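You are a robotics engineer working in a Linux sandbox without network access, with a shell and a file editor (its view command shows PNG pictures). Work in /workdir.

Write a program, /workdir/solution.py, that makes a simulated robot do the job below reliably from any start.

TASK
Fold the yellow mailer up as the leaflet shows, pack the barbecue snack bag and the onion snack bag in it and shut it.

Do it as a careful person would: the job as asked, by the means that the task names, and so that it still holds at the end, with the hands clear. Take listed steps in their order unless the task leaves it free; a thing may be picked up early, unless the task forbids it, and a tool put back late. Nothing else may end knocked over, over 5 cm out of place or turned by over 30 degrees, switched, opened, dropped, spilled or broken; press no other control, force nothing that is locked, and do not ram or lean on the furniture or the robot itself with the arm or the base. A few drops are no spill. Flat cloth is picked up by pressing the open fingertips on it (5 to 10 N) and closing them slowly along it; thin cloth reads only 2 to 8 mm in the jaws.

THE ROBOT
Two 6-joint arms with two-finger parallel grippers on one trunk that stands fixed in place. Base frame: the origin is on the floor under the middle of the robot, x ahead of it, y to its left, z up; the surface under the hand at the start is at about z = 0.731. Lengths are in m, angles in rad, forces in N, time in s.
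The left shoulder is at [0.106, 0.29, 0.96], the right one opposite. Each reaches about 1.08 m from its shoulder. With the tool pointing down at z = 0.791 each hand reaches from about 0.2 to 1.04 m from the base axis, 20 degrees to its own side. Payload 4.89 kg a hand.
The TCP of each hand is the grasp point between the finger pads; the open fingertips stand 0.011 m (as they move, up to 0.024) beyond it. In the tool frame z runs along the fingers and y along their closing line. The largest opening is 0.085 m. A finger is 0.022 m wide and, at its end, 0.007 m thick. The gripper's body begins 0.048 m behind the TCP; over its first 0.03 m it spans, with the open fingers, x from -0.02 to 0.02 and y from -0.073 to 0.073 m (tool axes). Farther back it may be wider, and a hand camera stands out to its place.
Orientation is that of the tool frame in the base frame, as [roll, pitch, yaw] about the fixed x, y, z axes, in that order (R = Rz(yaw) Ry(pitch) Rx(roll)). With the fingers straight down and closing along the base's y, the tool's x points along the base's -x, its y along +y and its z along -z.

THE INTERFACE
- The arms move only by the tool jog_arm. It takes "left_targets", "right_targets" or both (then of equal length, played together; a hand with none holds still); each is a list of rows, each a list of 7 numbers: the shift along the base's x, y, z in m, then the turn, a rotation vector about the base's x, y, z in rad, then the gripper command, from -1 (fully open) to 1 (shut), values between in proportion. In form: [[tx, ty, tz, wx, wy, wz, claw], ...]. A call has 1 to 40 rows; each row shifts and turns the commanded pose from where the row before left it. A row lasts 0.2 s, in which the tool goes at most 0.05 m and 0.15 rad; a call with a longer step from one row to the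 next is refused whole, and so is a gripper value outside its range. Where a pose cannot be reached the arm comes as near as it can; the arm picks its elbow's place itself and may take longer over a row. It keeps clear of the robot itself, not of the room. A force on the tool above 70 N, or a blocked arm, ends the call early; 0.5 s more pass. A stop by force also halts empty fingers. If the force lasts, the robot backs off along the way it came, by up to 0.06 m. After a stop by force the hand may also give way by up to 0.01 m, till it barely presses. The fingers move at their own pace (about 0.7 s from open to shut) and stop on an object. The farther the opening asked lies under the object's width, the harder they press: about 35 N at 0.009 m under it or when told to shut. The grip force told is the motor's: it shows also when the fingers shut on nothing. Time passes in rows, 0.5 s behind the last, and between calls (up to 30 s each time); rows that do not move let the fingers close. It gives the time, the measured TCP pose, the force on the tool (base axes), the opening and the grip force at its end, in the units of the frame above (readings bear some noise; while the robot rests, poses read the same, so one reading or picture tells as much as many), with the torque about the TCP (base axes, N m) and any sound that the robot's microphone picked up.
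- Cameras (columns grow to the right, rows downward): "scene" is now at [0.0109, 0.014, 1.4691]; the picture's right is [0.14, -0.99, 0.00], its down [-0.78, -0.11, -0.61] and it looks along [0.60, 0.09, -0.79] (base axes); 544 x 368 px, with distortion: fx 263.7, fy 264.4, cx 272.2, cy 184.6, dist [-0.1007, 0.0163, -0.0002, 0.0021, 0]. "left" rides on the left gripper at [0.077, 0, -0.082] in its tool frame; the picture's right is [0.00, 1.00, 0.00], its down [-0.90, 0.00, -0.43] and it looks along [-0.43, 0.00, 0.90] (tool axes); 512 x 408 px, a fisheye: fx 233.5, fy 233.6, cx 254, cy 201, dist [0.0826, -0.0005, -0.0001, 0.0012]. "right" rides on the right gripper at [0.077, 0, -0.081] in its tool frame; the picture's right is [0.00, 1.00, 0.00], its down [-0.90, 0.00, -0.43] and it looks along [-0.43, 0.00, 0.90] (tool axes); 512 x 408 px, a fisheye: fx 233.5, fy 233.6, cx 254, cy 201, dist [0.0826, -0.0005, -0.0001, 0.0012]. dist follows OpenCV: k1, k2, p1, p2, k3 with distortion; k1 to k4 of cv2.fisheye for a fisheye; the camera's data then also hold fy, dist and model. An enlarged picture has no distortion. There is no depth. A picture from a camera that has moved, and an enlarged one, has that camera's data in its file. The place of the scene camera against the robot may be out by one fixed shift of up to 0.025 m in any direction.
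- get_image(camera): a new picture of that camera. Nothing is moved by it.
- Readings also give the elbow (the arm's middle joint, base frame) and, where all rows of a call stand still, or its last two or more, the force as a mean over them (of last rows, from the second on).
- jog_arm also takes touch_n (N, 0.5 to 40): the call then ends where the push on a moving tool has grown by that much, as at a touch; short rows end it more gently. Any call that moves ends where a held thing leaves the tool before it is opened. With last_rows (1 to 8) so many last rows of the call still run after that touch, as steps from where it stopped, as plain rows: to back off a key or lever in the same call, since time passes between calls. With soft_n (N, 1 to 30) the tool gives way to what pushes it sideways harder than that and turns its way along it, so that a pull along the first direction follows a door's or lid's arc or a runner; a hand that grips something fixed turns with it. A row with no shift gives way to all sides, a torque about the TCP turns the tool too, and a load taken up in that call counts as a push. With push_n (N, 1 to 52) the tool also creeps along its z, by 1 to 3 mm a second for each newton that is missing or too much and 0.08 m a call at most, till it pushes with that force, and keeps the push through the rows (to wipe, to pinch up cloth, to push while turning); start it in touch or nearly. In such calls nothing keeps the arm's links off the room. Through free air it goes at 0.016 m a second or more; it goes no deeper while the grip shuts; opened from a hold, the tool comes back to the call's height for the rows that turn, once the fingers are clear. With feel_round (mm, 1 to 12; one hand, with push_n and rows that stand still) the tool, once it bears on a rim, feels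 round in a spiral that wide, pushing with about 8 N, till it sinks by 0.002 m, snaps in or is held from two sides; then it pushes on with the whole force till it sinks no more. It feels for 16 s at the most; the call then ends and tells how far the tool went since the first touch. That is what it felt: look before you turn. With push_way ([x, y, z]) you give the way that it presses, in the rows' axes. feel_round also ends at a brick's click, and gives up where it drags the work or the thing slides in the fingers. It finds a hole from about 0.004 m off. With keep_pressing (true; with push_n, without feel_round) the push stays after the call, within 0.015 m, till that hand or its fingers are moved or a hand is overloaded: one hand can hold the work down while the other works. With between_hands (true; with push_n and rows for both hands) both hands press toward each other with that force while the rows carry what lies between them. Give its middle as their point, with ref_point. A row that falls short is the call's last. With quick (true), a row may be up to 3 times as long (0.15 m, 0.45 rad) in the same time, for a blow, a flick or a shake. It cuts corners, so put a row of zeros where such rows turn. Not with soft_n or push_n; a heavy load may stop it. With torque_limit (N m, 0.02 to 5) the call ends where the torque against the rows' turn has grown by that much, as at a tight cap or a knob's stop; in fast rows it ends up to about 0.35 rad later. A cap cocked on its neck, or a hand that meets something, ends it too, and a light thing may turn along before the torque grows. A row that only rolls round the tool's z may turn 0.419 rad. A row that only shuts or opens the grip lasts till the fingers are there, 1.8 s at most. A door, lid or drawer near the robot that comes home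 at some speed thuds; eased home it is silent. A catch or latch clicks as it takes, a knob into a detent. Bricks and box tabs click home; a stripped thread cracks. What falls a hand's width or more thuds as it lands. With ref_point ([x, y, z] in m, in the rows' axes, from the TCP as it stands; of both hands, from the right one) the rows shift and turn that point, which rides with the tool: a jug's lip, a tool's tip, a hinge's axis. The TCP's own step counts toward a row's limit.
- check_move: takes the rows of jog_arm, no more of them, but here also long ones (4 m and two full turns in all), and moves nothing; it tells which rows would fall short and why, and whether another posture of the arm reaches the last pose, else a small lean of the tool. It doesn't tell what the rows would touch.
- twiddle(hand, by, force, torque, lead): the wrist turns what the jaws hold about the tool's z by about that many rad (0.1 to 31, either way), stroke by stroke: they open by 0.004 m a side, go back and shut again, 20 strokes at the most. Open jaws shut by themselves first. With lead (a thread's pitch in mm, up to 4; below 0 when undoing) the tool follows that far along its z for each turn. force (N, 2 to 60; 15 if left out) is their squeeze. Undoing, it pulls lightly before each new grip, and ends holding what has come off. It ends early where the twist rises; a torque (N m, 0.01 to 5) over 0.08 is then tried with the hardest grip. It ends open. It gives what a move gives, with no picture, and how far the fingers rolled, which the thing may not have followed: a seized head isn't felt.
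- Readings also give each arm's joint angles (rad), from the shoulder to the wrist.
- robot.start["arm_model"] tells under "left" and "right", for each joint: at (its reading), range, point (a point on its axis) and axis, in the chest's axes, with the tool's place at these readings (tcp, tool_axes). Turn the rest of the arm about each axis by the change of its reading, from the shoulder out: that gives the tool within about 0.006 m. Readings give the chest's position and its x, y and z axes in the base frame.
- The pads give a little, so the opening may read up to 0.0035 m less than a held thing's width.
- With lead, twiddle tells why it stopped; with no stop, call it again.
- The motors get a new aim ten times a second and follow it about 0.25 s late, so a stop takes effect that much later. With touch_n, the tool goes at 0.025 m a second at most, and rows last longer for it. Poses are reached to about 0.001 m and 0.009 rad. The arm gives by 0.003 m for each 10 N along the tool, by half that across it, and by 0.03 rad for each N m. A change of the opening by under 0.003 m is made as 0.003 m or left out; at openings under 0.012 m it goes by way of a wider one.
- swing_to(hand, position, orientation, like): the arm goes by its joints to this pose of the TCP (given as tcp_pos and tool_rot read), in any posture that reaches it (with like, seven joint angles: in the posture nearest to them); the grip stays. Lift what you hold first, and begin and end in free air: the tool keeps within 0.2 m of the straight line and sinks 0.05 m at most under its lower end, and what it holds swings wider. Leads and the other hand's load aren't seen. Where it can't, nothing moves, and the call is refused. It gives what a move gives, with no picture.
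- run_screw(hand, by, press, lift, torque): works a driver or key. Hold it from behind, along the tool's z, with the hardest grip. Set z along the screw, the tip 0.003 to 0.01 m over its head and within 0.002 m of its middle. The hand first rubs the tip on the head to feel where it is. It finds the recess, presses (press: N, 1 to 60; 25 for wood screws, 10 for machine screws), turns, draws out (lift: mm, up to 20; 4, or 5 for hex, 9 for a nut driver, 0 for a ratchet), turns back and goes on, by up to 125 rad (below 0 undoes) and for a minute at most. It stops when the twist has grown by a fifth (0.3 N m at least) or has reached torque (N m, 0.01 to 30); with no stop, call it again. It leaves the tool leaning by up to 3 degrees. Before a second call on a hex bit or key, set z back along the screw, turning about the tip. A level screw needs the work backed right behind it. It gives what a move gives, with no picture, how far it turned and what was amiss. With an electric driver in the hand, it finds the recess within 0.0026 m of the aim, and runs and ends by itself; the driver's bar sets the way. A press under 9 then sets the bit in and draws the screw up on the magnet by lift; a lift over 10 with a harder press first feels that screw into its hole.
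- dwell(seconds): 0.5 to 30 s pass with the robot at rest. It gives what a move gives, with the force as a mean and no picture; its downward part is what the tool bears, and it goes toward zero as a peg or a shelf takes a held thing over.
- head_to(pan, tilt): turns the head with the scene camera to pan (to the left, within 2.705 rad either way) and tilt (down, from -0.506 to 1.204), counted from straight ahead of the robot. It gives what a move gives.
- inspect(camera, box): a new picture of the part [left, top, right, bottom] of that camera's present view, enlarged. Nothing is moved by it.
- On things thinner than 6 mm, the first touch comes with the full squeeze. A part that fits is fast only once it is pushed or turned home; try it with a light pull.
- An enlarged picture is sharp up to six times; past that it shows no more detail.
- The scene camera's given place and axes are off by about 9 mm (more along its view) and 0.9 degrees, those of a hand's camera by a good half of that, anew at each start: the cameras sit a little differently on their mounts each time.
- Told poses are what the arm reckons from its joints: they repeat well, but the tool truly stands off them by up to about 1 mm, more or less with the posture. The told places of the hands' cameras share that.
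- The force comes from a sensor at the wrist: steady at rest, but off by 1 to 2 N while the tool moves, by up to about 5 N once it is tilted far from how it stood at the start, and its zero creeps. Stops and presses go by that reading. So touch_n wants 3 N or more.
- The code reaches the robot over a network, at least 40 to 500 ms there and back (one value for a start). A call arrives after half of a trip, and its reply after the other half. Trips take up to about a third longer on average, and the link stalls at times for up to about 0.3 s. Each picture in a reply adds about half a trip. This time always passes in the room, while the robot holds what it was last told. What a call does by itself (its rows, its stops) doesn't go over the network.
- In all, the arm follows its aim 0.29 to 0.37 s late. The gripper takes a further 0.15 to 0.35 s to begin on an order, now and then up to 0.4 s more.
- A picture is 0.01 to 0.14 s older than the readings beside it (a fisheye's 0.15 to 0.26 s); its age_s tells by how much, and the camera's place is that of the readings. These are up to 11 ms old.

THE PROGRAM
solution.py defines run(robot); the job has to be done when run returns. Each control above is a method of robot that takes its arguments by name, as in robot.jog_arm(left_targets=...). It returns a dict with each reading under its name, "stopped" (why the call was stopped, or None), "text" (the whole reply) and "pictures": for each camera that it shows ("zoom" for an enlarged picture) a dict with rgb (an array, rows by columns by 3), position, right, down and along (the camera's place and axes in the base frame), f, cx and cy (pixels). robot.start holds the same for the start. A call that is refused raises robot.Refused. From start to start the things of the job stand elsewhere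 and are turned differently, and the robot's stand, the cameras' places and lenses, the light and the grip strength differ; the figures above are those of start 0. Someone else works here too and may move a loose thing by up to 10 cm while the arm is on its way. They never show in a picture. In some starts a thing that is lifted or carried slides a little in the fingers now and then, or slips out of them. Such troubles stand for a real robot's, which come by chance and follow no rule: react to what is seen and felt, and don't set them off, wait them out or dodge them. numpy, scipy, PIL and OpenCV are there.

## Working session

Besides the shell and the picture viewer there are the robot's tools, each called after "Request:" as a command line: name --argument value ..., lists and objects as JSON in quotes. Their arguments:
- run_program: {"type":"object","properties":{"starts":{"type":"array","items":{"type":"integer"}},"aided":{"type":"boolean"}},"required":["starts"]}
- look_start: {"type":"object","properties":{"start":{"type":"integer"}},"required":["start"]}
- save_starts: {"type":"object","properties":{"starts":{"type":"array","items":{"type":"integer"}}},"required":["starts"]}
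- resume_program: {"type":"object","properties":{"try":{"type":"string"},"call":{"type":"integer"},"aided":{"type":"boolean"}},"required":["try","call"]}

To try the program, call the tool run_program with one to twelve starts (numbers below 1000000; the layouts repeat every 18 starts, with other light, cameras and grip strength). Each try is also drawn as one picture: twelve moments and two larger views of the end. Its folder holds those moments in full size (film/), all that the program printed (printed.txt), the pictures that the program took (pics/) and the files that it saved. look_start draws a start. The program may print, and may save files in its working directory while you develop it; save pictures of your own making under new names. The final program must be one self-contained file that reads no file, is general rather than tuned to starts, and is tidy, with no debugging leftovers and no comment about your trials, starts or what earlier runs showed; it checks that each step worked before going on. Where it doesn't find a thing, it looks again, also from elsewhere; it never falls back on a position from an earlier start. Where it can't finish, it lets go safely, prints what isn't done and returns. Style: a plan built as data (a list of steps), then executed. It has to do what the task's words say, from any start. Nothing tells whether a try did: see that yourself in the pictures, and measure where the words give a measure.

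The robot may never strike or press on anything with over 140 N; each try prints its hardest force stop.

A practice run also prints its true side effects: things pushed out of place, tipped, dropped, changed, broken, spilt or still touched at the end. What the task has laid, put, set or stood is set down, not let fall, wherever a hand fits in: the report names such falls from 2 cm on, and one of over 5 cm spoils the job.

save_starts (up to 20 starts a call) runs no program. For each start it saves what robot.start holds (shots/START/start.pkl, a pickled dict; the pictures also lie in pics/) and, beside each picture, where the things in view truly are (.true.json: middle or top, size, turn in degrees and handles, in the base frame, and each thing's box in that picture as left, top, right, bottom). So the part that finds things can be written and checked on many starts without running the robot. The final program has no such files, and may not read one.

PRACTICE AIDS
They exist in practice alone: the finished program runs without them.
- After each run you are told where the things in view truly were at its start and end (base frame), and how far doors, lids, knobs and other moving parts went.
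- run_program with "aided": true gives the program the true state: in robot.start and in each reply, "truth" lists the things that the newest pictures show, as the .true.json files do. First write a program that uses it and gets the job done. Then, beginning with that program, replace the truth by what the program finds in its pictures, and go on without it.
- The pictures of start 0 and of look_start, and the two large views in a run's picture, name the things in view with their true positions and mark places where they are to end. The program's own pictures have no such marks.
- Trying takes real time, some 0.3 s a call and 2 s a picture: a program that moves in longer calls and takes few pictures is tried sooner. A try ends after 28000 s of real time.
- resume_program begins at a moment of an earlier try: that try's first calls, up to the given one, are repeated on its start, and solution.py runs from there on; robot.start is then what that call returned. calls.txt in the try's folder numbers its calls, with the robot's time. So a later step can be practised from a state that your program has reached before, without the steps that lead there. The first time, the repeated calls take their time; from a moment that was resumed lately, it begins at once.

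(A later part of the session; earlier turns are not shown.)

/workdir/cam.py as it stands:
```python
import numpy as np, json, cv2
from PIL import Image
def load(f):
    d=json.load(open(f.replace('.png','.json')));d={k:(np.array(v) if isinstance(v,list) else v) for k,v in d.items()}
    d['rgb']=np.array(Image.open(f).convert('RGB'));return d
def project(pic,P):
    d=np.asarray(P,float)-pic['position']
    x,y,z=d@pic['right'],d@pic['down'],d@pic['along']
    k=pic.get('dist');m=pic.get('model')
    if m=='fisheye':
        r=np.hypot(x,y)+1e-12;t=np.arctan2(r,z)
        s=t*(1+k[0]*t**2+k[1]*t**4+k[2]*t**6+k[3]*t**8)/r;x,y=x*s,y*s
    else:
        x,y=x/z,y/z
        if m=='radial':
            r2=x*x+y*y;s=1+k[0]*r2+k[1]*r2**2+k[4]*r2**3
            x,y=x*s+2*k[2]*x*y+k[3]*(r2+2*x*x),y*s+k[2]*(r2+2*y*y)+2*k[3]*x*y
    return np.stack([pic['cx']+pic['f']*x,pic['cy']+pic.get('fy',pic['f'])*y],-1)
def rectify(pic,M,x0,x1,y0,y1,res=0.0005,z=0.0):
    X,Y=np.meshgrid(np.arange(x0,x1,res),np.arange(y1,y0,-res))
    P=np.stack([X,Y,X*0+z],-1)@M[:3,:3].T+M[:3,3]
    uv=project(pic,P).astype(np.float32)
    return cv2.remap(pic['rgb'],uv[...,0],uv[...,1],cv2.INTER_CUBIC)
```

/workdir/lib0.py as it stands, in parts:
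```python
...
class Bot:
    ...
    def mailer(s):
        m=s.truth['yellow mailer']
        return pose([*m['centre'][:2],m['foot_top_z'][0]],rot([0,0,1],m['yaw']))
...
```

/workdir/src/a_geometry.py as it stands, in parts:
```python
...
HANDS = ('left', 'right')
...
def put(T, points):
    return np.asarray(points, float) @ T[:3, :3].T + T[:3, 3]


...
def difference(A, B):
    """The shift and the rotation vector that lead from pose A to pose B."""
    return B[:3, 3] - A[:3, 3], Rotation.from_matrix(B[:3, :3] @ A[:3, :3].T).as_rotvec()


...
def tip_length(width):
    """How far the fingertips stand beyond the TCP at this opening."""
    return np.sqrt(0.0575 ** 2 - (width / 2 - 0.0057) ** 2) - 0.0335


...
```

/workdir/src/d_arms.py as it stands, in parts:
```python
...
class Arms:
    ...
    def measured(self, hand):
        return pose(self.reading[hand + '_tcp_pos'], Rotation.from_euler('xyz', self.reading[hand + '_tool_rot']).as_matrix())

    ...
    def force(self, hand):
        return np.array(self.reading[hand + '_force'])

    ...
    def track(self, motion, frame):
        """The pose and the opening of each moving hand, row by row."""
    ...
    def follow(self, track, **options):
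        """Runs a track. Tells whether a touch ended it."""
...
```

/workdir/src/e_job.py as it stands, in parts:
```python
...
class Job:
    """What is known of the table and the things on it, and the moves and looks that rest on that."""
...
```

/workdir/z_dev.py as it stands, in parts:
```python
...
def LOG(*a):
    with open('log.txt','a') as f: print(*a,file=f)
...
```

```bash
cd /workdir && cat src/e_job.py src/f_plan.py
```

```text
# ---------------------------------------------------------------- the job

PLACE = {'x': 0.02, 'y': 0.02, 'yaw': 6}
# From these distances behind the table's edge on, the arms keep above these heights.
LEDGES = ((0, 0), (0.37, 0.15), (0.47, 0.3))


def strayed(before, after):
    """How far a thing's outer parts have moved."""
    shift, turn = difference(place_of(before), place_of(after))
    return np.linalg.norm(shift) + 0.12 * np.linalg.norm(turn)


def merit(fits):
    return fits.sum() - 0.5 * len(fits)


def well_seen(fits, share=0.6):
    return len(fits) >= 30 and fits.mean() >= share


class Job:
    """What is known of the table and the things on it, and the moves and looks that rest on that."""

    def __init__(self, robot):
        self.arms = Arms(robot)
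        self.wide = self.table = self.mailer = self.holder = None
        self.pockets = {}

    def view(self, camera, state, points=None):
        """A new picture; of the scene camera, one enlarged to the points."""
        box = None
        if camera == 'scene' and points is not None:
            at, size = self.wide.pixels(points, state), np.array(self.wide.rgb.shape[1::-1])
            box = [*np.clip(at.min(0) - 14, 0, size - 40), *np.clip(at.max(0) + 14, 40, size)]
        view = self.arms.view(camera, box)
        if camera == 'scene' and box is None:
            self.wide = view
        if self.table is not None:
            view.balance(self.table, state)
        return view

    def views(self, state, hands=()):
        points = np.vstack([put(T, outline) for _, T, outline in shown_faces(state, np.zeros(3))])
        return [self.view(camera, state, points) for camera in ('scene', *hands)]

    def locate(self, guesses, spreads, hands=(), others=(), share=0.6):
        """A thing's state from new pictures (None if they don't show it), and those pictures."""
        for span, turns in ((0, ()), (0.2, range(-60, 61, 4))):
            if span:
                wide = self.view('scene', guesses[0])
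                guesses = [search(wide, guess, span, guess['yaw'] + np.array(turns), others, self.on_table)[0] for guess in guesses]
            views = self.views(guesses[0], hands)
            nearby = (search(views[0], guess, 0.06, guess['yaw'] + np.arange(-8, 9, 4), others)[0] for guess in guesses)
            found, fits = None, np.zeros(0)
            for guess in chain(guesses, nearby):
                other, other_fits = fit(views, guess, spreads)
                if found is None or merit(other_fits) > merit(fits) + 0.05 * len(fits):
                    found, fits = other, other_fits
                if well_seen(fits, 0.85):
                    break
            if well_seen(fits, share):
                return found, views
        return None, views

    def look(self, hands=(), guesses=({},)):
        """Finds the mailer anew, with the angles of its standing walls; guesses are angles that it may have now."""
        walls = {wall: 8 if wall in guesses[0] else 3 for wall in ('front', 'back') if wall in {**self.mailer, **guesses[0]}}
        found, views = self.locate([{**self.mailer, **guess} for guess in guesses], {**PLACE, **walls}, hands)
        if found is None:
            raise Trouble('the mailer is not to be seen in the shape it should have')
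        self.mailer = found
        return views

    def measure(self, goal):
        """Measures the creases of the goal, and tells whether each lies within its range."""
        views = self.look(HANDS, [{name: part * np.mean(span) for name, span in goal.items()} for part in (1, 0, 0.3, 0.6)])
        for name in goal:
            self.mailer[name] = crease_angle(views, self.mailer, name)
        return all(low <= self.mailer[name] <= high for name, (low, high) in goal.items())

    def on_table(self, points):
        return abs(put(inverse(self.table), points)[..., 1] - 0.19) < 0.18

    def look_for_holder(self, hands=()):
        guess = self.holder
        if guess is None:
            view, yaws = self.view('scene', self.mailer), range(0, 180, 10)
            blank = {**self.mailer, 'shape': holder_shape, 'contrast': 0.35, 'filled': (-1, 1)}
            spots = put(self.table, [(x, 0.19, 0) for x in (-0.35, 0, 0.35, 0.7)])
            guess = max((search(view, {**blank, 'x': x, 'y': y}, 0.19, yaws, [self.mailer], self.on_table)
                         for x, y, _ in spots), key=itemgetter(1))[0]
        spreads = {**PLACE, **{('lean', s): 6 for s in guess['filled']}}
        found, views = self.locate([guess], spreads, hands, [self.mailer], 0.45)
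        if found is None:
            raise Trouble('the holder with the bags is not to be seen')
        self.holder = found
        return views

    def room(self, hand, poses):
        """How far the arm keeps from the end of its reach, the robot, the holder, the table and the things at its back."""
        balls = body_balls(hand, poses)
        arm = balls[:, 12:27]
        _, y, z = np.moveaxis(put(inverse(self.table), arm[..., :3]), -1, 0)
        ledges = [np.hypot(np.maximum(depth - y, 0), np.maximum(z - height, 0)) for depth, height in LEDGES]
        size = [PLATE[0] / 2, PLATE[1] / 2, PLATE[2] + BAG[2] if self.holder['filled'] else POCKET[2]]
        beside = np.linalg.norm(np.maximum(abs(put(inverse(place_of(self.holder)), balls[..., :3])) - size, 0), axis=-1)
        return min(joint_room(hand, poses).min(), trunk_room(balls), (beside - balls[..., 3]).min(), (ledges - arm[..., 3]).min())

    def way_room(self, hand, way):
        """The room along a way and over its ends, less a little for turning the wrist to get there and back."""
        rolls = arm_posture(hand, np.array([self.arms.aim[hand], way[0], way[-1]]))[0][:, 5]
        return min(0.05, self.room(hand, np.array([*way, *raised(way[[0, -1]], 0.15)]))) - 0.002 * abs(rolls - rolls[0]).sum()

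    def card_room(self, places):
        """How far the mailer keeps from the holder at these places."""
        rings = [put(T, np.linspace(outline, np.roll(outline, -1, 0), 5)).reshape(-1, 3)
                 for _, T, outline in shown_faces({**self.mailer, 'x': 0, 'y': 0, 'z': 0, 'yaw': 0}, np.zeros(3))]
        points = np.vstack([put(inverse(place_of(self.holder)) @ M, np.vstack(rings)) for M in places])
        return np.linalg.norm(np.maximum(abs(points[:, :2]) - np.array(PLATE[:2]) / 2, 0), axis=1).min()

    def go(self, motion, frame=np.eye(4), **options):
        """Makes one move and checks what it should lead to. Tells whether a touch ended it."""
        arms = self.arms
        track = arms.track(motion, frame)
        for hand, rows in track.items():
            if joint_room(hand, rows[-1][0][None])[0] < -0.012:
                raise Trouble(f'the {hand} hand cannot reach there')
        hand, before = next(iter(track)), {hand: arms.force(hand) for hand in HANDS}
        touched = arms.follow(track, **options)
        if any(np.linalg.norm(arms.force(h)) > max(32, np.linalg.norm(before[h]) + 3) for h in HANDS):
            raise Trouble('something is in the way')
        if motion.press:
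            arms.press(hand, motion.press + before[hand][2])
        if motion.holds and not arms.holds(hand):
            raise Trouble(f'the {hand} hand has nothing in its grip')
        return touched

    def act(self, motion):
        """Brings the hands near, makes sure that the mailer is still there, and goes through with the motion."""
        for _ in range(4):
            before, first = self.mailer, motion(self.mailer)[0]
            self.go(first, place_of(before))
            self.look()
            if strayed(before, self.mailer) < 0.012:
                break
            self.park(list(first.paths))
        else:
            raise Trouble('the mailer does not stay put')
        first, *rest = motion(self.mailer)
        if strayed(before, self.mailer) > 0.002:
            rest.insert(0, first._replace(paths={hand: path[-1:] for hand, path in first.paths.items()}))
        for step in rest:
            self.go(step, place_of(self.mailer))

    def hover(self, hand, T):
        """Takes the open hand to a pose for a picture, or as near as it reaches."""
        for _ in range(20):
            if joint_room(hand, T[None])[0] < 0.02:
                T = pose(0.02 * unit([0.5, 0.3 if hand == 'left' else -0.3, T[2, 3]] - T[:3, 3])) @ T
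        self.go(move(hand, T, 0.085, wait=0.4))

    def park(self, hands=HANDS):
        """Takes the hands up and aside."""
        robot, middle = put(inverse(self.table), [np.zeros(3), place_of(self.mailer)[:3, 3]])[:, 0]
        paths = {}
        for s, hand in SIDE.items():
            if hand in hands:
                x = max(middle + 0.3, robot + 0.15) if s > 0 else min(middle - 0.3, robot - 0.45)
                rest, now = self.table @ pose([x, 0.08, 0.27], tool(s * 10)), self.arms.aim[hand]
                paths[hand] = [raised(now, max(0, rest[2, 3] - now[2, 3])), rest]
        self.go(Move(paths, wait=0.4))
        self.arms.settle([hand for hand in hands if self.arms.miss(hand) > 0.003])

    def let_go(self):
        """Frees both hands from whatever they hold or press, and draws them back along their fingers."""
        arms = self.arms
        for hand in sorted(HANDS, key=arms.holds):
            if put(inverse(self.table), arms.aim[hand][:3, 3])[2] < 0.25:
                if arms.holds(hand):
                    self.go(move(hand, width=arms.reading[hand + '_width'] + 0.03, wait=0.4))
                self.go(move(hand, backed(arms.aim[hand], 0.11), speed=0.08))
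        self.park()


# ---------------------------------------------------------------- surveying

SURVEY_POSES = ((0.17, -0.08, -10), (0.04, -0.08, -140), (0.17, 0.05, -60))


def spot_blank(job):
    """Finds the flat blank and the table roughly, turning the head and clearing the view if need be."""
    arms = job.arms
    guess = {'shape': mailer_shape, 'contrast': 0.7, 'x': 0.65, 'y': 0.05, 'z': 0.731, 'yaw': 0}
    for pan in (None, 0.0, 0.5, -0.5):
        if pan is not None:
            job.go(Move({hand: [pose([0.45, -s * 0.6, 1.08], tool(0, 0, 180))] for s, hand in SIDE.items()}))
            arms.call('head_to', pan=pan, tilt=0.85)
        view = job.view('scene', guess)
        found, score = search(view, guess, 0.55, range(-180, 180, 5))
        if score > 0.55:
            job.mailer = fit([view], found, PLACE)[0]
            job.table = find_table(view, job.mailer)
            return
    raise Trouble('the flat mailer is not to be seen')


def feel_height(job):
    """The table's height, from a touch on the middle of the blank."""
    T = finger(put(place_of(job.mailer), [0, 0.02, CARD]), tool(0, 0, 180))
    job.go(move('left', [raised(T, 0.12), raised(T, 0.035)], 0, speed=0.15))
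    if not job.go(move('left', raised(T, -0.025), speed=0.015), touch_n=4):
        raise Trouble('the table is not where it seemed')
    job.go(move('left', raised(job.arms.aim['left'], -0.002), speed=0.01))
    height = put(job.arms.measured('left'), [0, 0, tip_length(0)])[2] - CARD
    job.go(move('left', raised(T, 0.05)))
    return height


def survey(job, step):
    """Finds the blank, the table and the holder, and learns from the blank how the cameras sit."""
    job.table = job.holder = None
    spot_blank(job)
    rough, views = job.mailer, []
    job.park()
    for s, hand in ((1, 'right'), (-1, 'left')):
        for x, y, bearing in SURVEY_POSES:
            job.hover(hand, place_of({**rough, 'yaw': -90}) @ handed(pose([x, y, 0.24], tool(0, 0, bearing)), s))
            views.append(job.view(hand, rough))
        if hand == 'right':
            job.park([hand])
    state = search(views[-2], rough, 0.16, rough['yaw'] + np.arange(-30, 31, 3))[0]
    job.mailer = fit(views[-2:-1], state, {**PLACE, 'z': 0.01})[0]
    state = {**job.mailer, 'z': feel_height(job)}
    job.park()
    shift = (place_of(state) - place_of(rough))[:3, 3]
    state.update(zip(mount_keys('scene'), shift @ job.wide.told[:3, :3]))
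    views += job.views(state)
    mounts = {key: spread for camera, off in (('scene', 0.02), ('left', 0.006), ('right', 0.006))
              for key, spread in zip(mount_keys(camera), [off] * 3 + [1] * 3)}
    job.mailer = fit(views, state, {**PLACE, **mounts}, (0.025, 0.02, 0.014, 0.009, 0.006, 0.004, 0.003, 0.003))[0]
    if not all(well_seen(fit([view], job.mailer, PLACE, [0.003])[1], 0.7) for view in views):
        raise Trouble('the pictures of the mailer do not agree')
    near = pose(shift) @ job.table
    view = job.view('scene', job.mailer, plane_grid(near, -0.3, 0.31, -0.06, 0.07, 0.06).reshape(-1, 3))
    job.table = find_table(view, job.mailer, near)
    job.look_for_holder()


# ---------------------------------------------------------------- moving the mailer

def glide(A, B):
    """Mailer poses from A to B."""
    return [blend(A, B, part) for part in np.linspace(0, 1, int(abs(yaw_of(inverse(A) @ B)) / 4) + 3)]


def sliding_ways(job, goal):
    """Ways for the blank toward the goal on which the hands stay side by side, each with the right hand's corner."""
    now, end = inverse(job.table) @ place_of(job.mailer), inverse(job.table) @ goal
    yaw = yaw_of(now)
    for corner in rectangle(0.274, 0.117):
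        line = (yaw + np.degrees(np.arctan2(corner[1], corner[0])) + 180) % 360 - 180
        last = np.clip(0, yaw - line - 68, yaw - line + 68)
        if abs(line) < 72 and (last == 0 or abs(last) < abs(yaw) - 2):
            yaws = np.linspace(yaw, last, int(abs(yaw - last) / 3) + 2)
            depths = [max(end[1, 3], 0.036 + abs(put(flat(0, 0, a), [*corner, 0])[1])) for a in yaws]
            for x in now[0, 3] + np.arange(-0.2, 0.15, 0.02):
                way = [now, flat(x, now[1, 3], yaw), *map(partial(flat, x), depths, yaws)] + [end] * int(last == 0)
                yield job.table @ np.array(way), corner


def slide_blank(job, goal):
    """Moves the flat blank toward the goal with a fingertip in each of two opposite inner corners."""
    choices = []
    for way, corner in sliding_ways(job, goal):
        tips, rooms = {}, [job.card_room(way[1:]) - 0.008]
        for s, hand in SIDE.items():
            options = [finger([*(s * corner + np.sign(s * corner) * half_finger(np.eye(3)[:2], R, 0)), 0], R)
                       for R in (tool(0, 0, bearing) for bearing in (-90, 0, 90, 180))]
            room, tips[hand] = max(((job.way_room(hand, way @ T), T) for T in options), key=itemgetter(0))
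            rooms.append(room)
        length = np.linalg.norm(np.diff(way[:, :3, 3], axis=0), axis=1).sum()
        choices.append((min(rooms) - 0.02 * length - 0.002 * abs(yaw_of(inverse(goal) @ way[-1])), way, tips))
    if not choices:
        raise Trouble('the blank lies where it cannot be turned')
    _, way, tips = max(choices, key=itemgetter(0))

    def both(places, z, **how):
        return together(*(move(hand, places @ raised(tips[hand], z), 0, **how) for hand in HANDS))

    here = np.eye(4)
    job.act(lambda angles: [both([raised(here, 0.11), here], 0.05), both(here, 0.008, speed=0.08), both(here, -0.0012, speed=0.02)])
    job.go(both(way[1:], -0.0012, speed=0.07))
    job.go(both(way[-1], 0.06))
    return way[-1]


def drag_by_wall(job, goal):
    """Moves the mailer to the goal by its front wall, first away from the holder if it needs room to turn."""
    def grip(camera):
        return front_grip(job.mailer['front'], -0.03, 0, camera)

    def way(camera):
        now = place_of(job.mailer)
        least = min(0.012, job.card_room([now, goal]) - 0.001)
        for aside in np.arange(0, 0.2, 0.02):
            via = pose(-aside * job.table[:3, 0]) @ now
            places = glide(now, via) * int(aside > 0) + glide(via, goal)
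            if job.card_room(places) > least:
                break
        return np.array(places) @ grip(camera)

    camera = max((0, 180), key=lambda c: job.way_room('left', way(c)))
    job.act(lambda angles: grasp('left', grip(camera), 0.045, 0.07, [pose([0, -0.03, 0.23]) @ grip(camera)]))
    job.go(move('left', way(camera), speed=0.09))
    for step in release('left', goal @ grip(camera), 0.08):
        job.go(step)
    return goal


def bring(job, site, motions):
    """Brings the mailer to a place of the site that leaves the arms room for these motions."""
    angles = {'front': 87, 'back': 86, 'flap': 68}
    moves = [step for motion in motions for step in motion(angles)]
    poses = {hand: np.vstack([step.paths[hand] for step in moves if hand in step.paths]) for hand in HANDS}
    last, pairs = {}, []
    for hand, T in ((hand, T) for step in moves for hand, path in step.paths.items() for T in path):
        last[hand] = T
        pairs += [[last[h] for h in HANDS]] if len(last) == 2 else []
    pairs = np.array([pair for i, pair in enumerate(pairs) if i % 5 == 0 or np.abs(np.subtract(pair, pairs[i - 1])[:, :3, 3]).max() > 0.04])
    poses['left'] = np.vstack([poses['left'], [backed(front_grip(90, -0.03, 0, 0), way) for way in (0, 0.15)]])

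    def room(M):
        least = min(0.05, 2 * job.card_room([M]), *(job.room(hand, M @ poses[hand]) for hand in HANDS))
        return min(least, gaps(*(body_balls(hand, M @ pairs[:, i])[:, :31] for i, hand in enumerate(HANDS))).min() - 0.005)

    for _ in range(5):
        now = inverse(job.table) @ place_of(job.mailer)
        depths = site.depths(yaw_of(now))
        on_site = min(site.yaws) - 4 < yaw_of(now) < max(site.yaws) + 4 and min(depths) - 0.006 < now[1, 3] < max(depths) + 0.006
        if on_site and room(job.table @ now) > 0.02:
            return
        holder = put(inverse(job.table), place_of(job.holder)[:3, 3])[0]
        places = [flat(holder - gap, y, yaw) for gap in np.arange(site.gap, 0.55, 0.03) for yaw in site.yaws for y in site.depths(yaw)]
        goal = job.table @ max(places, key=lambda M: room(job.table @ M) - 0.01 * np.linalg.norm(M - now))
        if on_site and room(job.table @ now) > room(goal) - 0.006:
            return
        reached = (drag_by_wall if job.mailer.get('front', 0) > 60 else slide_blank)(job, goal)
        job.mailer = {**job.mailer, 'x': reached[0, 3], 'y': reached[1, 3], 'yaw': yaw_of(reached)}
        job.park()
        job.look()
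    raise Trouble('the mailer does not come to its place')


# ---------------------------------------------------------------- packing

def over_box(x, z, width=0.018, y=-0.007):
    return finger([x, y, z], tool(0, -3), width)


def packing_reach(angles):
    return [move('right', [over_box(x, z) for x in (-0.056, 0.056) for z in (0.05, 0.17)]), move('left', finger([-0.3, 0, 0.25], tool()))]


def name_pockets(job, view):
    """The barbecue bag is the redder of the two."""
    def redness(s):
        inside = plane_grid(pocket_pose(job.holder, s) @ pose([0, 0, 0], turned([1, 0, 0], 90)), -0.024, 0.025, 0.06, 0.095, 0.002)
        red, green, blue = np.moveaxis(np.log(view.colours(inside, job.holder) + 6), -1, 0)
        return np.mean(3 * red - 2 * green - blue)

    s = max((-1, 1), key=redness)
    job.pockets = {'barbecue': s, 'onion': -s}


def grip_gently(job, widths):
    """Closes the right hand step by step till it squeezes a little."""
    for width in widths:
        job.go(move('right', width=width, wait=0.4))
        if job.arms.reading['right_gripper_force'] > 6:
            return
    raise Trouble('the fingers have not got the bag')


def carry(job, motion, frame=np.eye(4), **options):
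    touched = job.go(motion, frame, **options)
    if job.arms.reading['right_gripper_force'] < 2.5:
        raise Trouble('the bag has slipped out')
    return touched


def take_from_holder(job, flavour):
    def above(bearing):
        return place_of(job.holder) @ finger([0, 0, 0.18], tool(0, 0, bearing))

    for _ in range(4):
        before = job.holder
        bearing = max((0, 180), key=lambda b: -above(b)[:3, 0] @ place_of(job.mailer)[:3, 1])
        job.go(move('right', above(bearing), 0.052, wait=0.4))
        views = job.look_for_holder(['right'])
        if strayed(before, job.holder) < 0.02:
            break
    if not job.pockets:
        name_pockets(job, views[-1])
    s = job.pockets[flavour]
    R, bag = above(bearing)[:3, :3], pocket_pose(job.holder, s)
    top, grip = finger(put(bag, [0, 0, 0.1]), R, 0.018), finger(put(bag, [0, 0, 0.081]), R, 0.018)
    job.go(move('right', raised(top, 0.035)))
    job.go(move('right', [top, grip], speed=0.06))
    grip_gently(job, (0.021, 0.018, 0.015, 0.012))
    job.holder = {**job.holder, 'filled': tuple(k for k in job.holder['filled'] if k != s)}
    carry(job, move('right', raised(grip, 0.12), speed=0.1))


def lay_in_box(job, s):
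    """Stands the bag at one end of the box and lays it over toward the middle, between the opening fingers."""
    for _ in range(4):
        before = job.mailer
        carry(job, move('right', [over_box(0.1, 0.2, y=-0.03), over_box(s * 0.056, 0.18, y=-0.02)]), place_of(before))
        job.look(['right'])
        if strayed(before, job.mailer) < 0.012:
            break
    M = place_of(job.mailer)
    carry(job, move('right', [over_box(s * 0.056, 0.16), over_box(s * 0.056, 0.1)], speed=0.08), M)
    carry(job, move('right', over_box(s * 0.056, 0.055), speed=0.025), M, touch_n=3)
    height = put(inverse(M) @ job.arms.aim['right'], [0, 0, tip_length(0.018)])[2]
    rows, low = np.linspace((s * 0.056, height, 0.024), (s * 0.02, 0.052, 0.07), 12), 0.04 - s * 0.004
    job.go(move('right', [over_box(*row) for row in rows], rows[:, 2]), M)
    job.go(move('right', [over_box(s * 0.012, low, 0.07), over_box(-s * 0.008, low, 0.07)], speed=0.03), M)
    job.go(move('right', [over_box(-s * 0.008, 0.12, 0.07, -0.015), over_box(0, 0.15, 0.07, -0.03)], speed=0.1, wait=0.4), M)


def pack(job, step):
    take_from_holder(job, step.goal)
    lay_in_box(job, 1 if step.goal == 'barbecue' else -1)
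    job.look(['right'])


# ---------------------------------------------------------------- the plan

# Where a step can be done: the least gap to the holder, the yaws, and for a yaw the distances from the table's edge.
Site = namedtuple('Site', 'gap yaws depths')
FRONT_OVERHANGS = Site(0.32, [0], lambda yaw: [0.095])
FLAP_OVERHANGS = Site(0.41, [-115, -125, -135, -145], lambda yaw: [-0.042 - put(flat(0, 0, yaw), [0.04, 0.304, 0])[1]])
ON_TABLE = Site(0.27, range(-40, 25, 8), lambda yaw: [0.09, 0.13, 0.17])

# A step brings the mailer to a place of its site with room for its motions and the further ones, and does its work.
# The goal of a fold gives the range in which each of its creases has to come to rest.
Step = namedtuple('Step', 'name work site motions goal further', defaults=[None, (), None, ()])
SQUARE = (78, 102)


def fold(job, step):
    for motion in step.motions:
        job.act(motion)
    if not job.measure(step.goal):
        raise Trouble('the card has not come to its angle')


def fold_and_lock(job, step):
    clicks = job.arms.clicks
    fold(job, step)
    if job.arms.clicks == clicks:
        raise Trouble('the tabs did not click home')
    job.mailer.update({name: 89.5 for name in step.goal})


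def ear_step(s, wall, *motions, further=()):
    ear = f'{SIDE[s]} {wall} ear'
    return Step(f'fold the {ear} in', fold, ON_TABLE, on_side(s, *motions), {ear: SQUARE}, on_side(s, *further))


def side_step(s):
    goal = {f'{SIDE[s]} {panel}': (70, 110) for panel in ('outer', 'top', 'inner')}
    return Step(f'roll the {SIDE[s]} side wall in and lock it', fold_and_lock, ON_TABLE, on_side(s, hold_lid, roll_side), goal)


CLOSING = [hold_lid_low, fold_first_wing, fold_flap, hold_flap, fold_second_wing, pin_rim, shut_lid]

PLAN = [
    Step('find the mailer and the bags', survey),
    Step('raise the front wall', fold, FRONT_OVERHANGS, [pin_for_front, raise_front], {'front': SQUARE}),
    Step('raise the back wall', fold, FLAP_OVERHANGS, on_side(-1, pin_for_back, raise_back), {'back': (78, 94)}),
    ear_step(-1, 'front', hold_front, fold_front_ear, further=[hold_lid, fold_back_ear]),
    ear_step(-1, 'back', hold_lid, fold_back_ear),
    ear_step(1, 'front', hold_front, fold_front_ear, further=[hold_lid, fold_back_ear, hold_lid, roll_side]),
    ear_step(1, 'back', hold_lid, fold_back_ear),
    side_step(1),
    side_step(-1),
    Step('pack the barbecue snack bag', pack, ON_TABLE, [packing_reach], 'barbecue', CLOSING),
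    Step('pack the onion snack bag', pack, ON_TABLE, [packing_reach], 'onion'),
    Step('fold the right wing in', fold, ON_TABLE, [hold_lid_low, fold_first_wing], {'right wing': SQUARE}),
    Step('fold the tuck flap over', fold, ON_TABLE, [hold_lid_low, fold_flap], {'flap': (55, 80)}),
    Step('fold the left wing in', fold, ON_TABLE, [hold_flap, fold_second_wing], {'left wing': SQUARE}),
    Step('shut the lid', fold, ON_TABLE, [pin_rim, shut_lid], {'lid': (82, 98), 'flap': (78, 125)}),
]


def perform(job, step):
    if step.site:
        bring(job, step.site, [*step.motions, *step.further])
    step.work(job, step)
    job.park()


def attempt(job, step, tries=4):
    """Tells whether the step got done; after each trouble the hands let go and the mailer is looked at anew."""
    for tried in range(tries):
        try:
            if tried and isinstance(step.goal, dict):
                job.measure(step.goal)
            perform(job, step)
            return True
        except Trouble as trouble:
            print(f'{step.name}: {trouble}')
            with suppress(Trouble):
                job.let_go()
    return False


def run(robot):
    job = Job(robot)
    for i, step in enumerate(PLAN):
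        if not attempt(job, step):
            print('Not done: ' + '; '.join(left.name for left in PLAN[i:]))
            return
    print('The mailer is folded up, packed and shut.')
```

```bash
cd /workdir && cat build.py z_dev.py dev.py ed.py sum.sh; ls; ls runs | tail -20; ls runs/046_start0* | head -60
```

```text
"""build.py final | dev [stop] | resume RUN STEP [stop]"""
import sys,glob,base64,pickle,zlib,os
s=''.join(open(f).read() for f in sorted(glob.glob('/workdir/src/[a-y]_*.py')))
a=sys.argv[1:]
if a[0]!='final':
    R,first,call,stop='',0,0,99
    if a[0]=='resume':
        d=glob.glob(f'/workdir/runs/{int(a[1]):03d}_*')[0];first=int(a[2]);b=open(f'{d}/step{first:02d}.pkl','rb').read()
        call=pickle.loads(b)[0];R=base64.b64encode(zlib.compress(b)).decode();print(os.path.basename(d),'call',call);a=a[2:]
    if a[1:]: stop=int(a[1])
    s+=f'\nRESUME={R!r}\nFIRST={first}\nRESUME_CALL={call}\nSTOP_AT={stop}\n'+open('/workdir/z_dev.py').read()
    if os.path.exists('/workdir/z_extra.py'): s+=open('/workdir/z_extra.py').read()
open('/workdir/solution.py','w').write(s);compile(s,'s','exec')


# ================================================================ DEV
import pickle as _pk, base64 as _b64, time as _time, traceback as _tb, zlib as _zl
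np.set_printoptions(precision=3,suppress=True,linewidth=250)
def LOG(*a):
    with open('log.txt','a') as f: print(*a,file=f)
_D={'n':RESUME_CALL,'truth':{},'fresh':{},'clock':0,'looks':0}
_call0=Arms.call
def _call(self,control,**k):
    _D['n']+=1
    r=_call0(self,control,**k)
    _D['clock']=r.get('clock',_D['clock'])
    t=r.get('truth')
    if t:
        if isinstance(t,dict): t=t.get('things',[])
        f={x['name'].replace('yellow mailer ',''):x for x in t}
        for n in('yellow mailer','wooden bag holder','barbecue snack bag','onion snack bag'):
            if n in f and n in _D['truth']:
                d=np.subtract(f[n]['centre'],_D['truth'][n]['centre'])
                if np.linalg.norm(d)>0.012: LOG('     jump',_D['n'],n[:6],d,'to',f[n]['centre'],f[n]['yaw'],f[n].get('tilt'),[q.name for q in _tb.extract_stack()][-7:-3])
        _D['truth'].update(f)
        if control in('get_image','inspect'): _D['fresh'].update(f)
    if control=='jog_arm':
        _D['fresh']={}
        extra=[l[:150] for l in r['text'].split('\n') if not l.startswith(('stops so far','left_','right_','chest','head','clock','left joints','right joints')) and 'changed by as much' not in l]
        F=[round(float(np.linalg.norm(self.force(h))),1) for h in HANDS]
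        if extra and not('row 3 (left' in extra[0]) or max(F)>22 or min(F)>9: LOG('     >',_D['n'],'F',F,'w',r['left_width'],r['right_width'],*extra)
    return r
Arms.call=_call
def _short(n): return n.replace(' wall','').replace('right ','R').replace('left ','L').replace(' ear','E').replace('lid wing','wing').replace('tuck ','')
def _plain(st): return {k:(v.__name__ if k=='shape' else v) for k,v in st.items()} if st else st
def _live(st): return {k:(globals()[v] if k=='shape' else v) for k,v in st.items()} if st else st
def _vdump(v): return (v.camera,{k:(np.asarray(x,np.uint8) if k=='rgb' else x) for k,x in v.data.items()},v.balls,v.grey)
_loc0=Job.locate
def _loc(job,state,spreads,*a,**k):
    found,views=_loc0(job,state,spreads,*a,**k);state=state[0]
    kind=state['shape'].__name__[:6];t=_D['fresh'].get({'mailer':'yellow mailer','holder':'wooden bag holder'}.get(kind));st=found or state
    sh=[fit([v],st,{'x':1e-6},[0.003])[1] for v in views]
    msg='  look %d t=%.0f %s %s %s'%(_D['n'],_D['clock'],kind,'' if found else 'LOST',' '.join('%d/%d'%(x.sum(),len(x)) for x in sh))
    msg+=' moved %.1f'%(1000*strayed(state,st))
    if t:
        msg+=' err %.1f %.1f %.1f yaw %.1f'%(1000*(st['x']-t['centre'][0]),1000*(st['y']-t['centre'][1]),1000*(st['z']-t['foot_top_z'][0]),(st['yaw']-t['yaw']+90)%180-90)
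    msg+=' '+' '.join('%s=%.0f'%(_short(str(n)),st.get(n,0)) for n in spreads if n not in PLACE)
    if kind=='mailer' and len(views)>1: msg+=' | '+' '.join('%s=%.0f'%(_short(n),v['now']) for n,v in sorted(_D['fresh'].items()) if abs(v.get('now',0))>2)
    LOG(msg)
    _pk.dump((_plain(state),_plain(found),spreads,[_vdump(v) for v in views],dict(_D['fresh']),job.table,_plain(job.mailer),_plain(job.holder)),open('look%04d.pkl'%_D['n'],'wb'))
    return found,views
Job.locate=_loc
_meas0=Job.measure
def _meas(job,goal):
    r=_meas0(job,goal);T={_short(n):v.get('now') for n,v in _D['fresh'].items()}
    LOG('  measure',r,' '.join('%s=%s/%s'%(_short(n),round(job.mailer[n]),T.get(_short(n))) for n in goal));return r
Job.measure=_meas
_perform0=perform
def perform(job,step):
    i=FULL_PLAN.index(step)
    LOG('## step',i,step.name,'call',_D['n'],'t=%.0f'%_D['clock'])
    keep={k:(_plain(v) if isinstance(v,dict) and 'shape' in v else v) for k,v in vars(job).items() if k not in('arms','wide')}
    w=job.wide and _vdump(job.wide)
    if w: w[1]['rgb']=w[1]['rgb']*0
    _pk.dump((_D['n'],keep,w,job.arms.aim,job.arms.width),open('step%02d.pkl'%i,'wb'))
    if i>=STOP_AT: raise SystemExit
    try: return _perform0(job,step)
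    except Trouble as e:
        LOG('TROUBLE',_D['n'],e,[f.name for f in _tb.extract_tb(e.__traceback__)][2:]);raise
_init0=Job.__init__
def _init(job,robot):
    _init0(job,robot);_D['job']=job
    if RESUME:
        n,keep,w,job.arms.aim,job.arms.width=_pk.loads(_zl.decompress(_b64.b64decode(RESUME)))
        for k,v in keep.items(): setattr(job,k,_live(v) if isinstance(v,dict) and 'shape' in v else v)
        if w: job.wide=View(*w[:3])
Job.__init__=_init
_run0=run
FULL_PLAN=list(PLAN)
def run(robot):
    del PLAN[:FIRST]
    try: _run0(robot)
    except SystemExit: pass
    except Exception as e: print('CRASH',e);LOG(_tb.format_exc()[-900:])
    job=_D['job']
    for c in('scene','left','right'): job.arms.call('get_image',camera=c)
    LOG('END t=%.0f'%_D['clock'],' '.join('%s=%.0f'%(_short(n),v['now']) for n,v in sorted(_D['truth'].items()) if abs(v.get('now',0))>2))
import glob,pickle,json,time,sys
from PIL import Image
for f in sorted(glob.glob('/workdir/src/[a-y]_*.py')): exec(compile(open(f).read(),f,'exec'))
from tr import truth
np.set_printoptions(precision=4,suppress=True,linewidth=200)
def start(s): return pickle.load(open(f'/workdir/shots/{s}/start.pkl','rb'))
def ballsof(r):
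    out=[]
    for h in HANDS:
        T=pose(r[h+'_tcp_pos'],Rotation.from_euler('xyz',r[h+'_tool_rot']).as_matrix());out+=[hand_balls(T[None],r[h+'_width'])[0],arm_balls(h,T[None])[0]]
    return np.vstack(out)
def overlay(v,st,k=2):
    im=cv2.resize(v.rgb.astype(np.uint8),None,fx=k,fy=k,interpolation=cv2.INTER_CUBIC)
    n,s,at,no,sc=outline_marks(v,st)
    if len(at):
        o=warm_edges(v,at,no,np.maximum(0.003*sc,2.5),st)
        for p,e,c in zip(at,o,sc): cv2.circle(im,tuple(int(round(x)) for x in (p+.5)*k-.5),1,(0,0,255) if abs(e)<max(1.2,.0025*c) else (255,0,0),-1)
    return im
def tile(ims,cols,out='/workdir/pics/m.png',scale=1):
    ims=[cv2.resize(np.ascontiguousarray(i).astype(np.uint8),None,fx=scale,fy=scale,interpolation=cv2.INTER_AREA) for i in ims]
    h=max(i.shape[0] for i in ims);w=max(i.shape[1] for i in ims);W=np.zeros((h*-(-len(ims)//cols),w*cols,3),np.uint8)
    for k,i in enumerate(ims): W[h*(k//cols):,w*(k%cols):][:i.shape[0],:i.shape[1]]=i if i.ndim==3 else i[...,None]
    Image.fromarray(W).save(out)

from cam import load
res=pickle.load(open('/workdir/calib.pkl','rb'));Es={s:E@flat(0,0.014) for s,E in pickle.load(open('/workdir/tables.pkl','rb')).items()}
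def wire(v,st,k=2):
    im=cv2.resize(v.rgb.astype(np.uint8),None,fx=k,fy=k,interpolation=cv2.INTER_CUBIC)
    for n,T,o in shown_faces(st,v.place(st)[:3,3]):
        ring=np.vstack([np.linspace(a,b,4,endpoint=False) for a,b in zip(o,np.roll(o,-1,0))])
        cv2.polylines(im,[((v.pixels(put(T,ring),st)+.5)*k-.5).round().astype(np.int32)],True,(0,0,255),1)
    return im
def live(st): return {k:(globals()[v] if k=='shape' else v) for k,v in st.items()} if st else st
def looks(run,n=None):
    for f in sorted(glob.glob(f'/workdir/runs/{run}/look*.pkl')):
        k=int(f[-8:-4])
        if n is not None and k not in n: continue
        st,fo,sp,vs,tr,table,m,h=pickle.load(open(f,'rb'))[:8];V=[]
        for c,d,b,g in vs: v=View(c,d,b);v.grey=g;V.append(v)
        yield dict(n=k,state=live(st),found=live(fo),spreads=sp,views=V,truth=tr,table=table,mailer=live(m),holder=live(h),run=f.split('/')[-2])
def sub(p,a,b,new):
    s=open(p).read();i=s.index(a);j=s.index(b,i) if b else len(s);open(p,'w').write(s[:i]+new+s[j:])
def rep(p,a,b):
    s=open(p).read();assert s.count(a)==1,(a,s.count(a));open(p,'w').write(s.replace(a,b))
A,B,C,D,E,F=['src/'+n+'.py' for n in 'a_geometry b_vision c_motions d_arms e_job f_plan'.split()]
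#!/bin/bash
# sum.sh RUN [width]
for d in runs/$1_*; do echo "=== $d"; grep -v -e '^## step' -e '^  look' -e 'measure True' -e 'heard: click, click$' $d/log.txt | grep -v "jump.*yellow.*\(drag_by\|slide_bl\)" | grep -v "jump.*\(barbec\|onion\).*\(carry\|lay_in\)" | cut -c1-${2:-220}; grep LOST $d/log.txt | cut -c1-150; done
build.py
calib.pkl
cam.py
chk.py
close.py
d1.py
d2.py
d3.py
dev.py
dry.py
dry.sh
dry2.py
ed.py
g5.py
kin.py
l1.py
lg.sh
lib0.py
mk.sh
model.py
mont.py
old
p1.py
p2.py
paths.py
pics
runs
shots
solution.py
src
start0
sum.sh
t1.py
t2.py
t3.py
t4.py
t5.py
tables.pkl
top.py
tr.py
truepose.pkl
v1.py
v2.py
v3.py
z_dev.py
041_start13
042_start13
042_start4
043_start0
043_start1
043_start10
043_start14
043_start2
043_start3
043_start5
043_start6
044_start10
044_start14
045_start13
046_start0
046_start10
046_start14
046_start17
046_start3
046_start8
calls.txt
film
film.png
log.txt
look0024.pkl
look0027.pkl
look0036.pkl
look0038.pkl
look0047.pkl
look0049.pkl
look0058.pkl
look0060.pkl
pics
printed.txt
solution.py
step00.pkl
step01.pkl
```

```bash
cd /workdir && cat runs/046_start0/log.txt | cut -c1-260; sed -n 20,34p runs/046_start0/calls.txt | cut -c1-250
```

```text
## step 0 find the mailer and the bags call 0 t=0
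  look 24 t=47 holder  146/184 moved 9.3 err 1.7 1.6 0.1 yaw -0.4 ('lean', -1)=-3 ('lean', 1)=-2
## step 1 raise the front wall call 25 t=52
  look 27 t=55 mailer  229/247 moved 0.3 err 0.6 0.2 0.1 yaw 0.1 
     jump 30 yellow [-0.003  0.026  0.   ] to [0.516, 0.286, 0.732] -25.0 0 ['perform', 'perform', 'bring', 'slide_blank']
     > 30 F [0.4, 1.5] w 0.0 0.0 stopped in row 5 (left hand): the force on the tool passed its limit at 71 N (the readings are from after the stop); the commanded pose is now the mea
TROUBLE 30 an arm fell short of its way (stopped in row 5 (left hand): the force on the tool passed its limit at 71 N (the readings are from after the stop); the commanded pose is now the measured one) ['bring', 'slide_blank', 'go', 'follow']
  look 36 t=70 mailer  363/377 292/308 354/357 moved 26.1 err -0.2 -0.5 0.1 yaw -0.2 front=-1 | 
  measure False front=-1/None
## step 1 raise the front wall call 36 t=70
  look 38 t=76 mailer  234/248 moved 0.1 err -0.1 -0.6 0.1 yaw -0.2 front=1
     jump 41 yellow [-0.005  0.014  0.   ] to [0.512, 0.3, 0.732] -26.0 0 ['perform', 'perform', 'bring', 'slide_blank']
     > 41 F [0.8, 0.5] w 0.0 0.0 stopped in row 4 (left hand): the force on the tool passed its limit at 99 N (the readings are from after the stop); the commanded pose is now the mea
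TROUBLE 41 an arm fell short of its way (stopped in row 4 (left hand): the force on the tool passed its limit at 99 N (the readings are from after the stop); the commanded pose is now the measured one) ['bring', 'slide_blank', 'go', 'follow']
  look 47 t=90 mailer  340/358 288/306 349/354 moved 15.9 err -0.0 0.2 0.1 yaw 0.2 front=-1 | 
  measure False front=-1/None
## step 1 raise the front wall call 47 t=90
  look 49 t=97 mailer  234/250 moved 0.4 err 0.2 -0.1 0.1 yaw 0.2 front=1
     jump 52 yellow [-0.035  0.002  0.   ] to [0.477, 0.301, 0.732] -32.0 0 ['perform', 'perform', 'bring', 'slide_blank']
     > 52 F [15.8, 0.9] w 0.0 0.0 stopped in row 10 (left hand): the force on the tool passed its limit at 70 N (the readings are from after the stop); the commanded pose is now the me
TROUBLE 52 an arm fell short of its way (stopped in row 10 (left hand): the force on the tool passed its limit at 70 N (the readings are from after the stop); the commanded pose is now the measured one) ['bring', 'slide_blank', 'go', 'follow']
  look 58 t=112 mailer  336/341 276/314 340/354 moved 47.5 err 0.3 0.1 0.1 yaw 0.2 front=-1 | 
  measure False front=-1/None
## step 1 raise the front wall call 58 t=112
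  look 60 t=118 mailer  212/220 moved 0.2 err 0.2 -0.1 0.1 yaw 0.2 front=0
     > 63 F [18.2, 1.7] w 0.0 0.0 stopped in row 5 (left hand): the force on the tool passed its limit at 81 N (the readings are from after the stop); the commanded pose is now the mea
TROUBLE 63 an arm fell short of its way (stopped in row 5 (left hand): the force on the tool passed its limit at 81 N (the readings are from after the stop); the commanded pose is now the measured one) ['bring', 'slide_blank', 'go', 'follow']
END t=133 
20 46.6 s jog_arm
21 46.9 s inspect
22 48.2 s inspect
23 48.8 s get_image
24 49.5 s inspect
25 51.7 s jog_arm
26 55.2 s jog_arm
27 55.6 s inspect
28 57.5 s jog_arm
29 59.1 s jog_arm
30 60.8 s jog_arm
31 63.2 s jog_arm
32 65.6 s jog_arm
33 69.5 s jog_arm
34 69.9 s inspect
```

View /workdir/runs/046_start0/film.png

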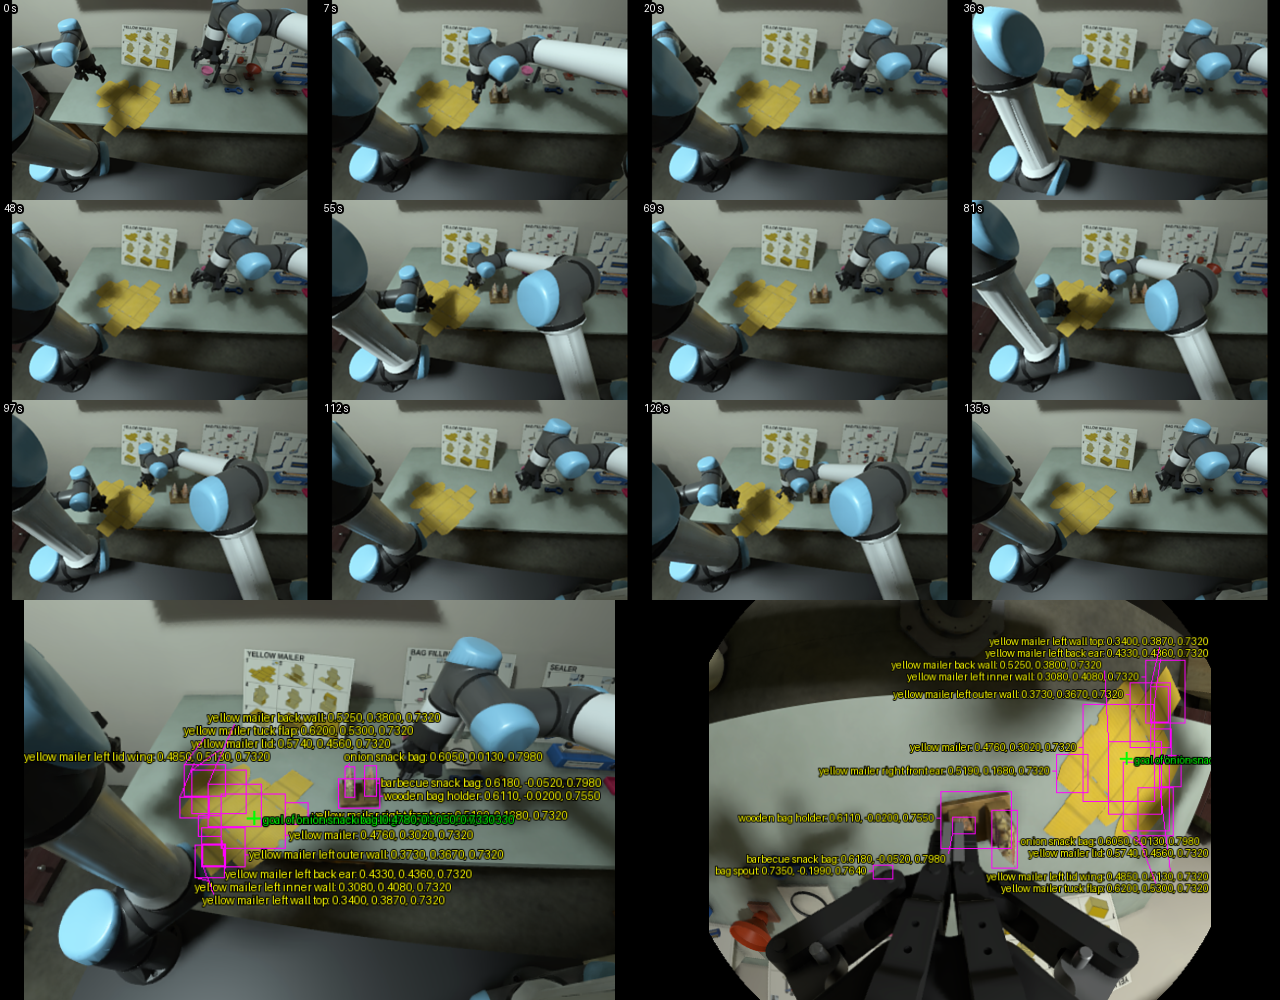

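```bash
cd /workdir && cat > z_extra.py <<'EOF'

_go0=Job.go
def _go(job,motion,frame=np.eye(4),**o):
    if motion.speed==0.07 and len(motion.paths)==2:
        a=job.arms
        def show(tag):
            for h in HANDS: LOG(tag,h,'F',a.force(h),'M',np.array(a.reading[h+'_moment']),'d',1000*difference(a.aim[h],a.measured(h))[0],'tip',put(a.measured(h),[0,0,tip_length(0)]), 'x',a.aim[h][:3,0])
        show('pre');LOG('z',job.mailer['z'])
        tr=a.track(motion,frame)
        for i in range(0,12,2):
            try: a.follow({h:r[i:i+2] for h,r in tr.items()})
            except Trouble as e: LOG(a.reading['text'][:900]);show('stop');raise SystemExit
            show(i)
        raise SystemExit
    return _go0(job,motion,frame,**o)
Job.go=_go
EOF
python3 - <<'EOF'
import re
s=open('/workdir/build.py').read()
s=s.replace("d=glob.glob(f'/workdir/runs/{int(a[1]):03d}_*')[0]","d=glob.glob(f'/workdir/runs/{a[1]}' if '_' in a[1] else f'/workdir/runs/{int(a[1]):03d}_*')[0]")
open('/workdir/build.py','w').write(s)
EOF
python3 build.py resume 046_start0 1
```

```text
046_start0 call 58
```

Request:
resume_program --try "046_start0" --call 25 --aided true

```text
start 0: the program ran to its end; ended at 77 s after 15 calls; force stops 1, the hardest at 83 N; side effects: order right side is still touched; picture: runs/047_start0/film.png
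truly, at the start (base frame, m): yellow mailer middle [0.519, 0.26, 0.732], turned -25.0 degrees; barbecue snack bag middle [0.618, -0.052, 0.798], turned 11.0 degrees; yellow mailer inside top [0.521, 0.264, 0.733], turned -25.0 degrees; onion snack bag middle [0.605, 0.013, 0.798], turned 11.0 degrees; yellow mailer left back ear middle [0.459, 0.388, 0.732], turned to 0.0 degrees (shut 90.0, open 0.0); yellow mailer left lid wing middle [0.502, 0.471, 0.732], turned to 0.0 degrees (shut 90.0, open 0.0); yellow mailer back wall middle [0.558, 0.344, 0.732], turned to -0.0 degrees (shut 90.0, open 0.0); yellow mailer lid middle [0.597, 0.426, 0.732], turned to 0.0 degrees (shut 90.0, open 0.0); yellow mailer left outer wall middle [0.409, 0.312, 0.732], turned to -0.0 degrees (shut 90.0, open 0.0); yellow mailer left wall top middle [0.374, 0.328, 0.732], turned to -0.0 degrees (shut 90.0, open 0.0); yellow mailer left inner wall middle [0.34, 0.344, 0.732], turned to -0.0 degrees (shut 90.0, open 0.0); yellow mailer tuck flap middle [0.634, 0.505, 0.732], turned to -0.0 degrees (shut 90.0, open 0.0); yellow mailer right lid wing middle [0.692, 0.382, 0.732], turned to 0.0 degrees (shut 90.0, open 0.0); yellow mailer right back ear middle [0.656, 0.296, 0.732], turned to 0.0 degrees (shut 90.0, open 0.0); yellow mailer left front ear middle [0.383, 0.224, 0.732], turned to -0.0 degrees (shut 90.0, open 0.0); wooden bag holder middle [0.611, -0.02, 0.755], turned 11.0 degrees
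truly, at the end (base frame, m): yellow mailer middle [0.519, 0.278, 0.732], turned -26.0 degrees; barbecue snack bag middle [0.618, -0.052, 0.798], turned 11.0 degrees; yellow mailer inside top [0.52, 0.282, 0.733], turned -26.0 degrees; onion snack bag middle [0.605, 0.013, 0.798], turned 11.0 degrees; yellow mailer left back ear middle [0.46, 0.407, 0.732], turned to 0.0 degrees (shut 90.0, open 0.0); yellow mailer right front ear middle [0.577, 0.15, 0.732], turned to 0.2 degrees (shut 90.0, open 0.0); yellow mailer right wall top middle [0.663, 0.209, 0.732], turned to 0.1 degrees (shut 90.0, open 0.0); yellow mailer right outer wall middle [0.628, 0.225, 0.732], turned to -0.0 degrees (shut 90.0, open 0.0); yellow mailer left wall top middle [0.374, 0.348, 0.732], turned to -0.0 degrees (shut 90.0, open 0.0); yellow mailer left outer wall middle [0.409, 0.331, 0.732], turned to -0.0 degrees (shut 90.0, open 0.0); yellow mailer right inner wall middle [0.697, 0.192, 0.733], turned to -0.0 degrees (shut 90.0, open 0.0); yellow mailer left inner wall middle [0.34, 0.365, 0.732], turned to -0.0 degrees (shut 90.0, open 0.0); yellow mailer left lid wing middle [0.504, 0.489, 0.732], turned to 0.0 degrees (shut 90.0, open 0.0); yellow mailer front wall middle [0.479, 0.196, 0.732], turned to 0.0 degrees (shut 90.0, open 0.0); yellow mailer back wall middle [0.559, 0.361, 0.732], turned to -0.0 degrees (shut 90.0, open 0.0); yellow mailer right back ear middle [0.656, 0.313, 0.732], turned to 0.0 degrees (shut 90.0, open 0.0)
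truly, parts that move: yellow mailer left back ear turns from 90 (shut) to 0 (open) degrees: 0 at the start, 0 to 0 on the way, 0 at the end; yellow mailer left lid wing turns from 90 (shut) to 0 (open) degrees: 0 at the start, 0 to 0 on the way, 0 at the end; yellow mailer back wall turns from 90 (shut) to 0 (open) degrees: -0 at the start, -0 to -0 on the way, -0 at the end; yellow mailer lid turns from 90 (shut) to 0 (open) degrees: 0 at the start, 0 to 0 on the way, 0 at the end; yellow mailer left outer wall turns from 90 (shut) to 0 (open) degrees: -0 at the start, -0 to -0 on the way, -0 at the end; yellow mailer left wall top turns from 90 (shut) to 0 (open) degrees: -0 at the start, -0 to -0 on the way, -0 at the end; yellow mailer left inner wall turns from 90 (shut) to 0 (open) degrees: -0 at the start, -0 to -0 on the way, -0 at the end; yellow mailer tuck flap turns from 90 (shut) to 0 (open) degrees: -0 at the start, -0 to -0 on the way, -0 at the end
raise the front wall: an arm fell short of its way (out of reach)
```

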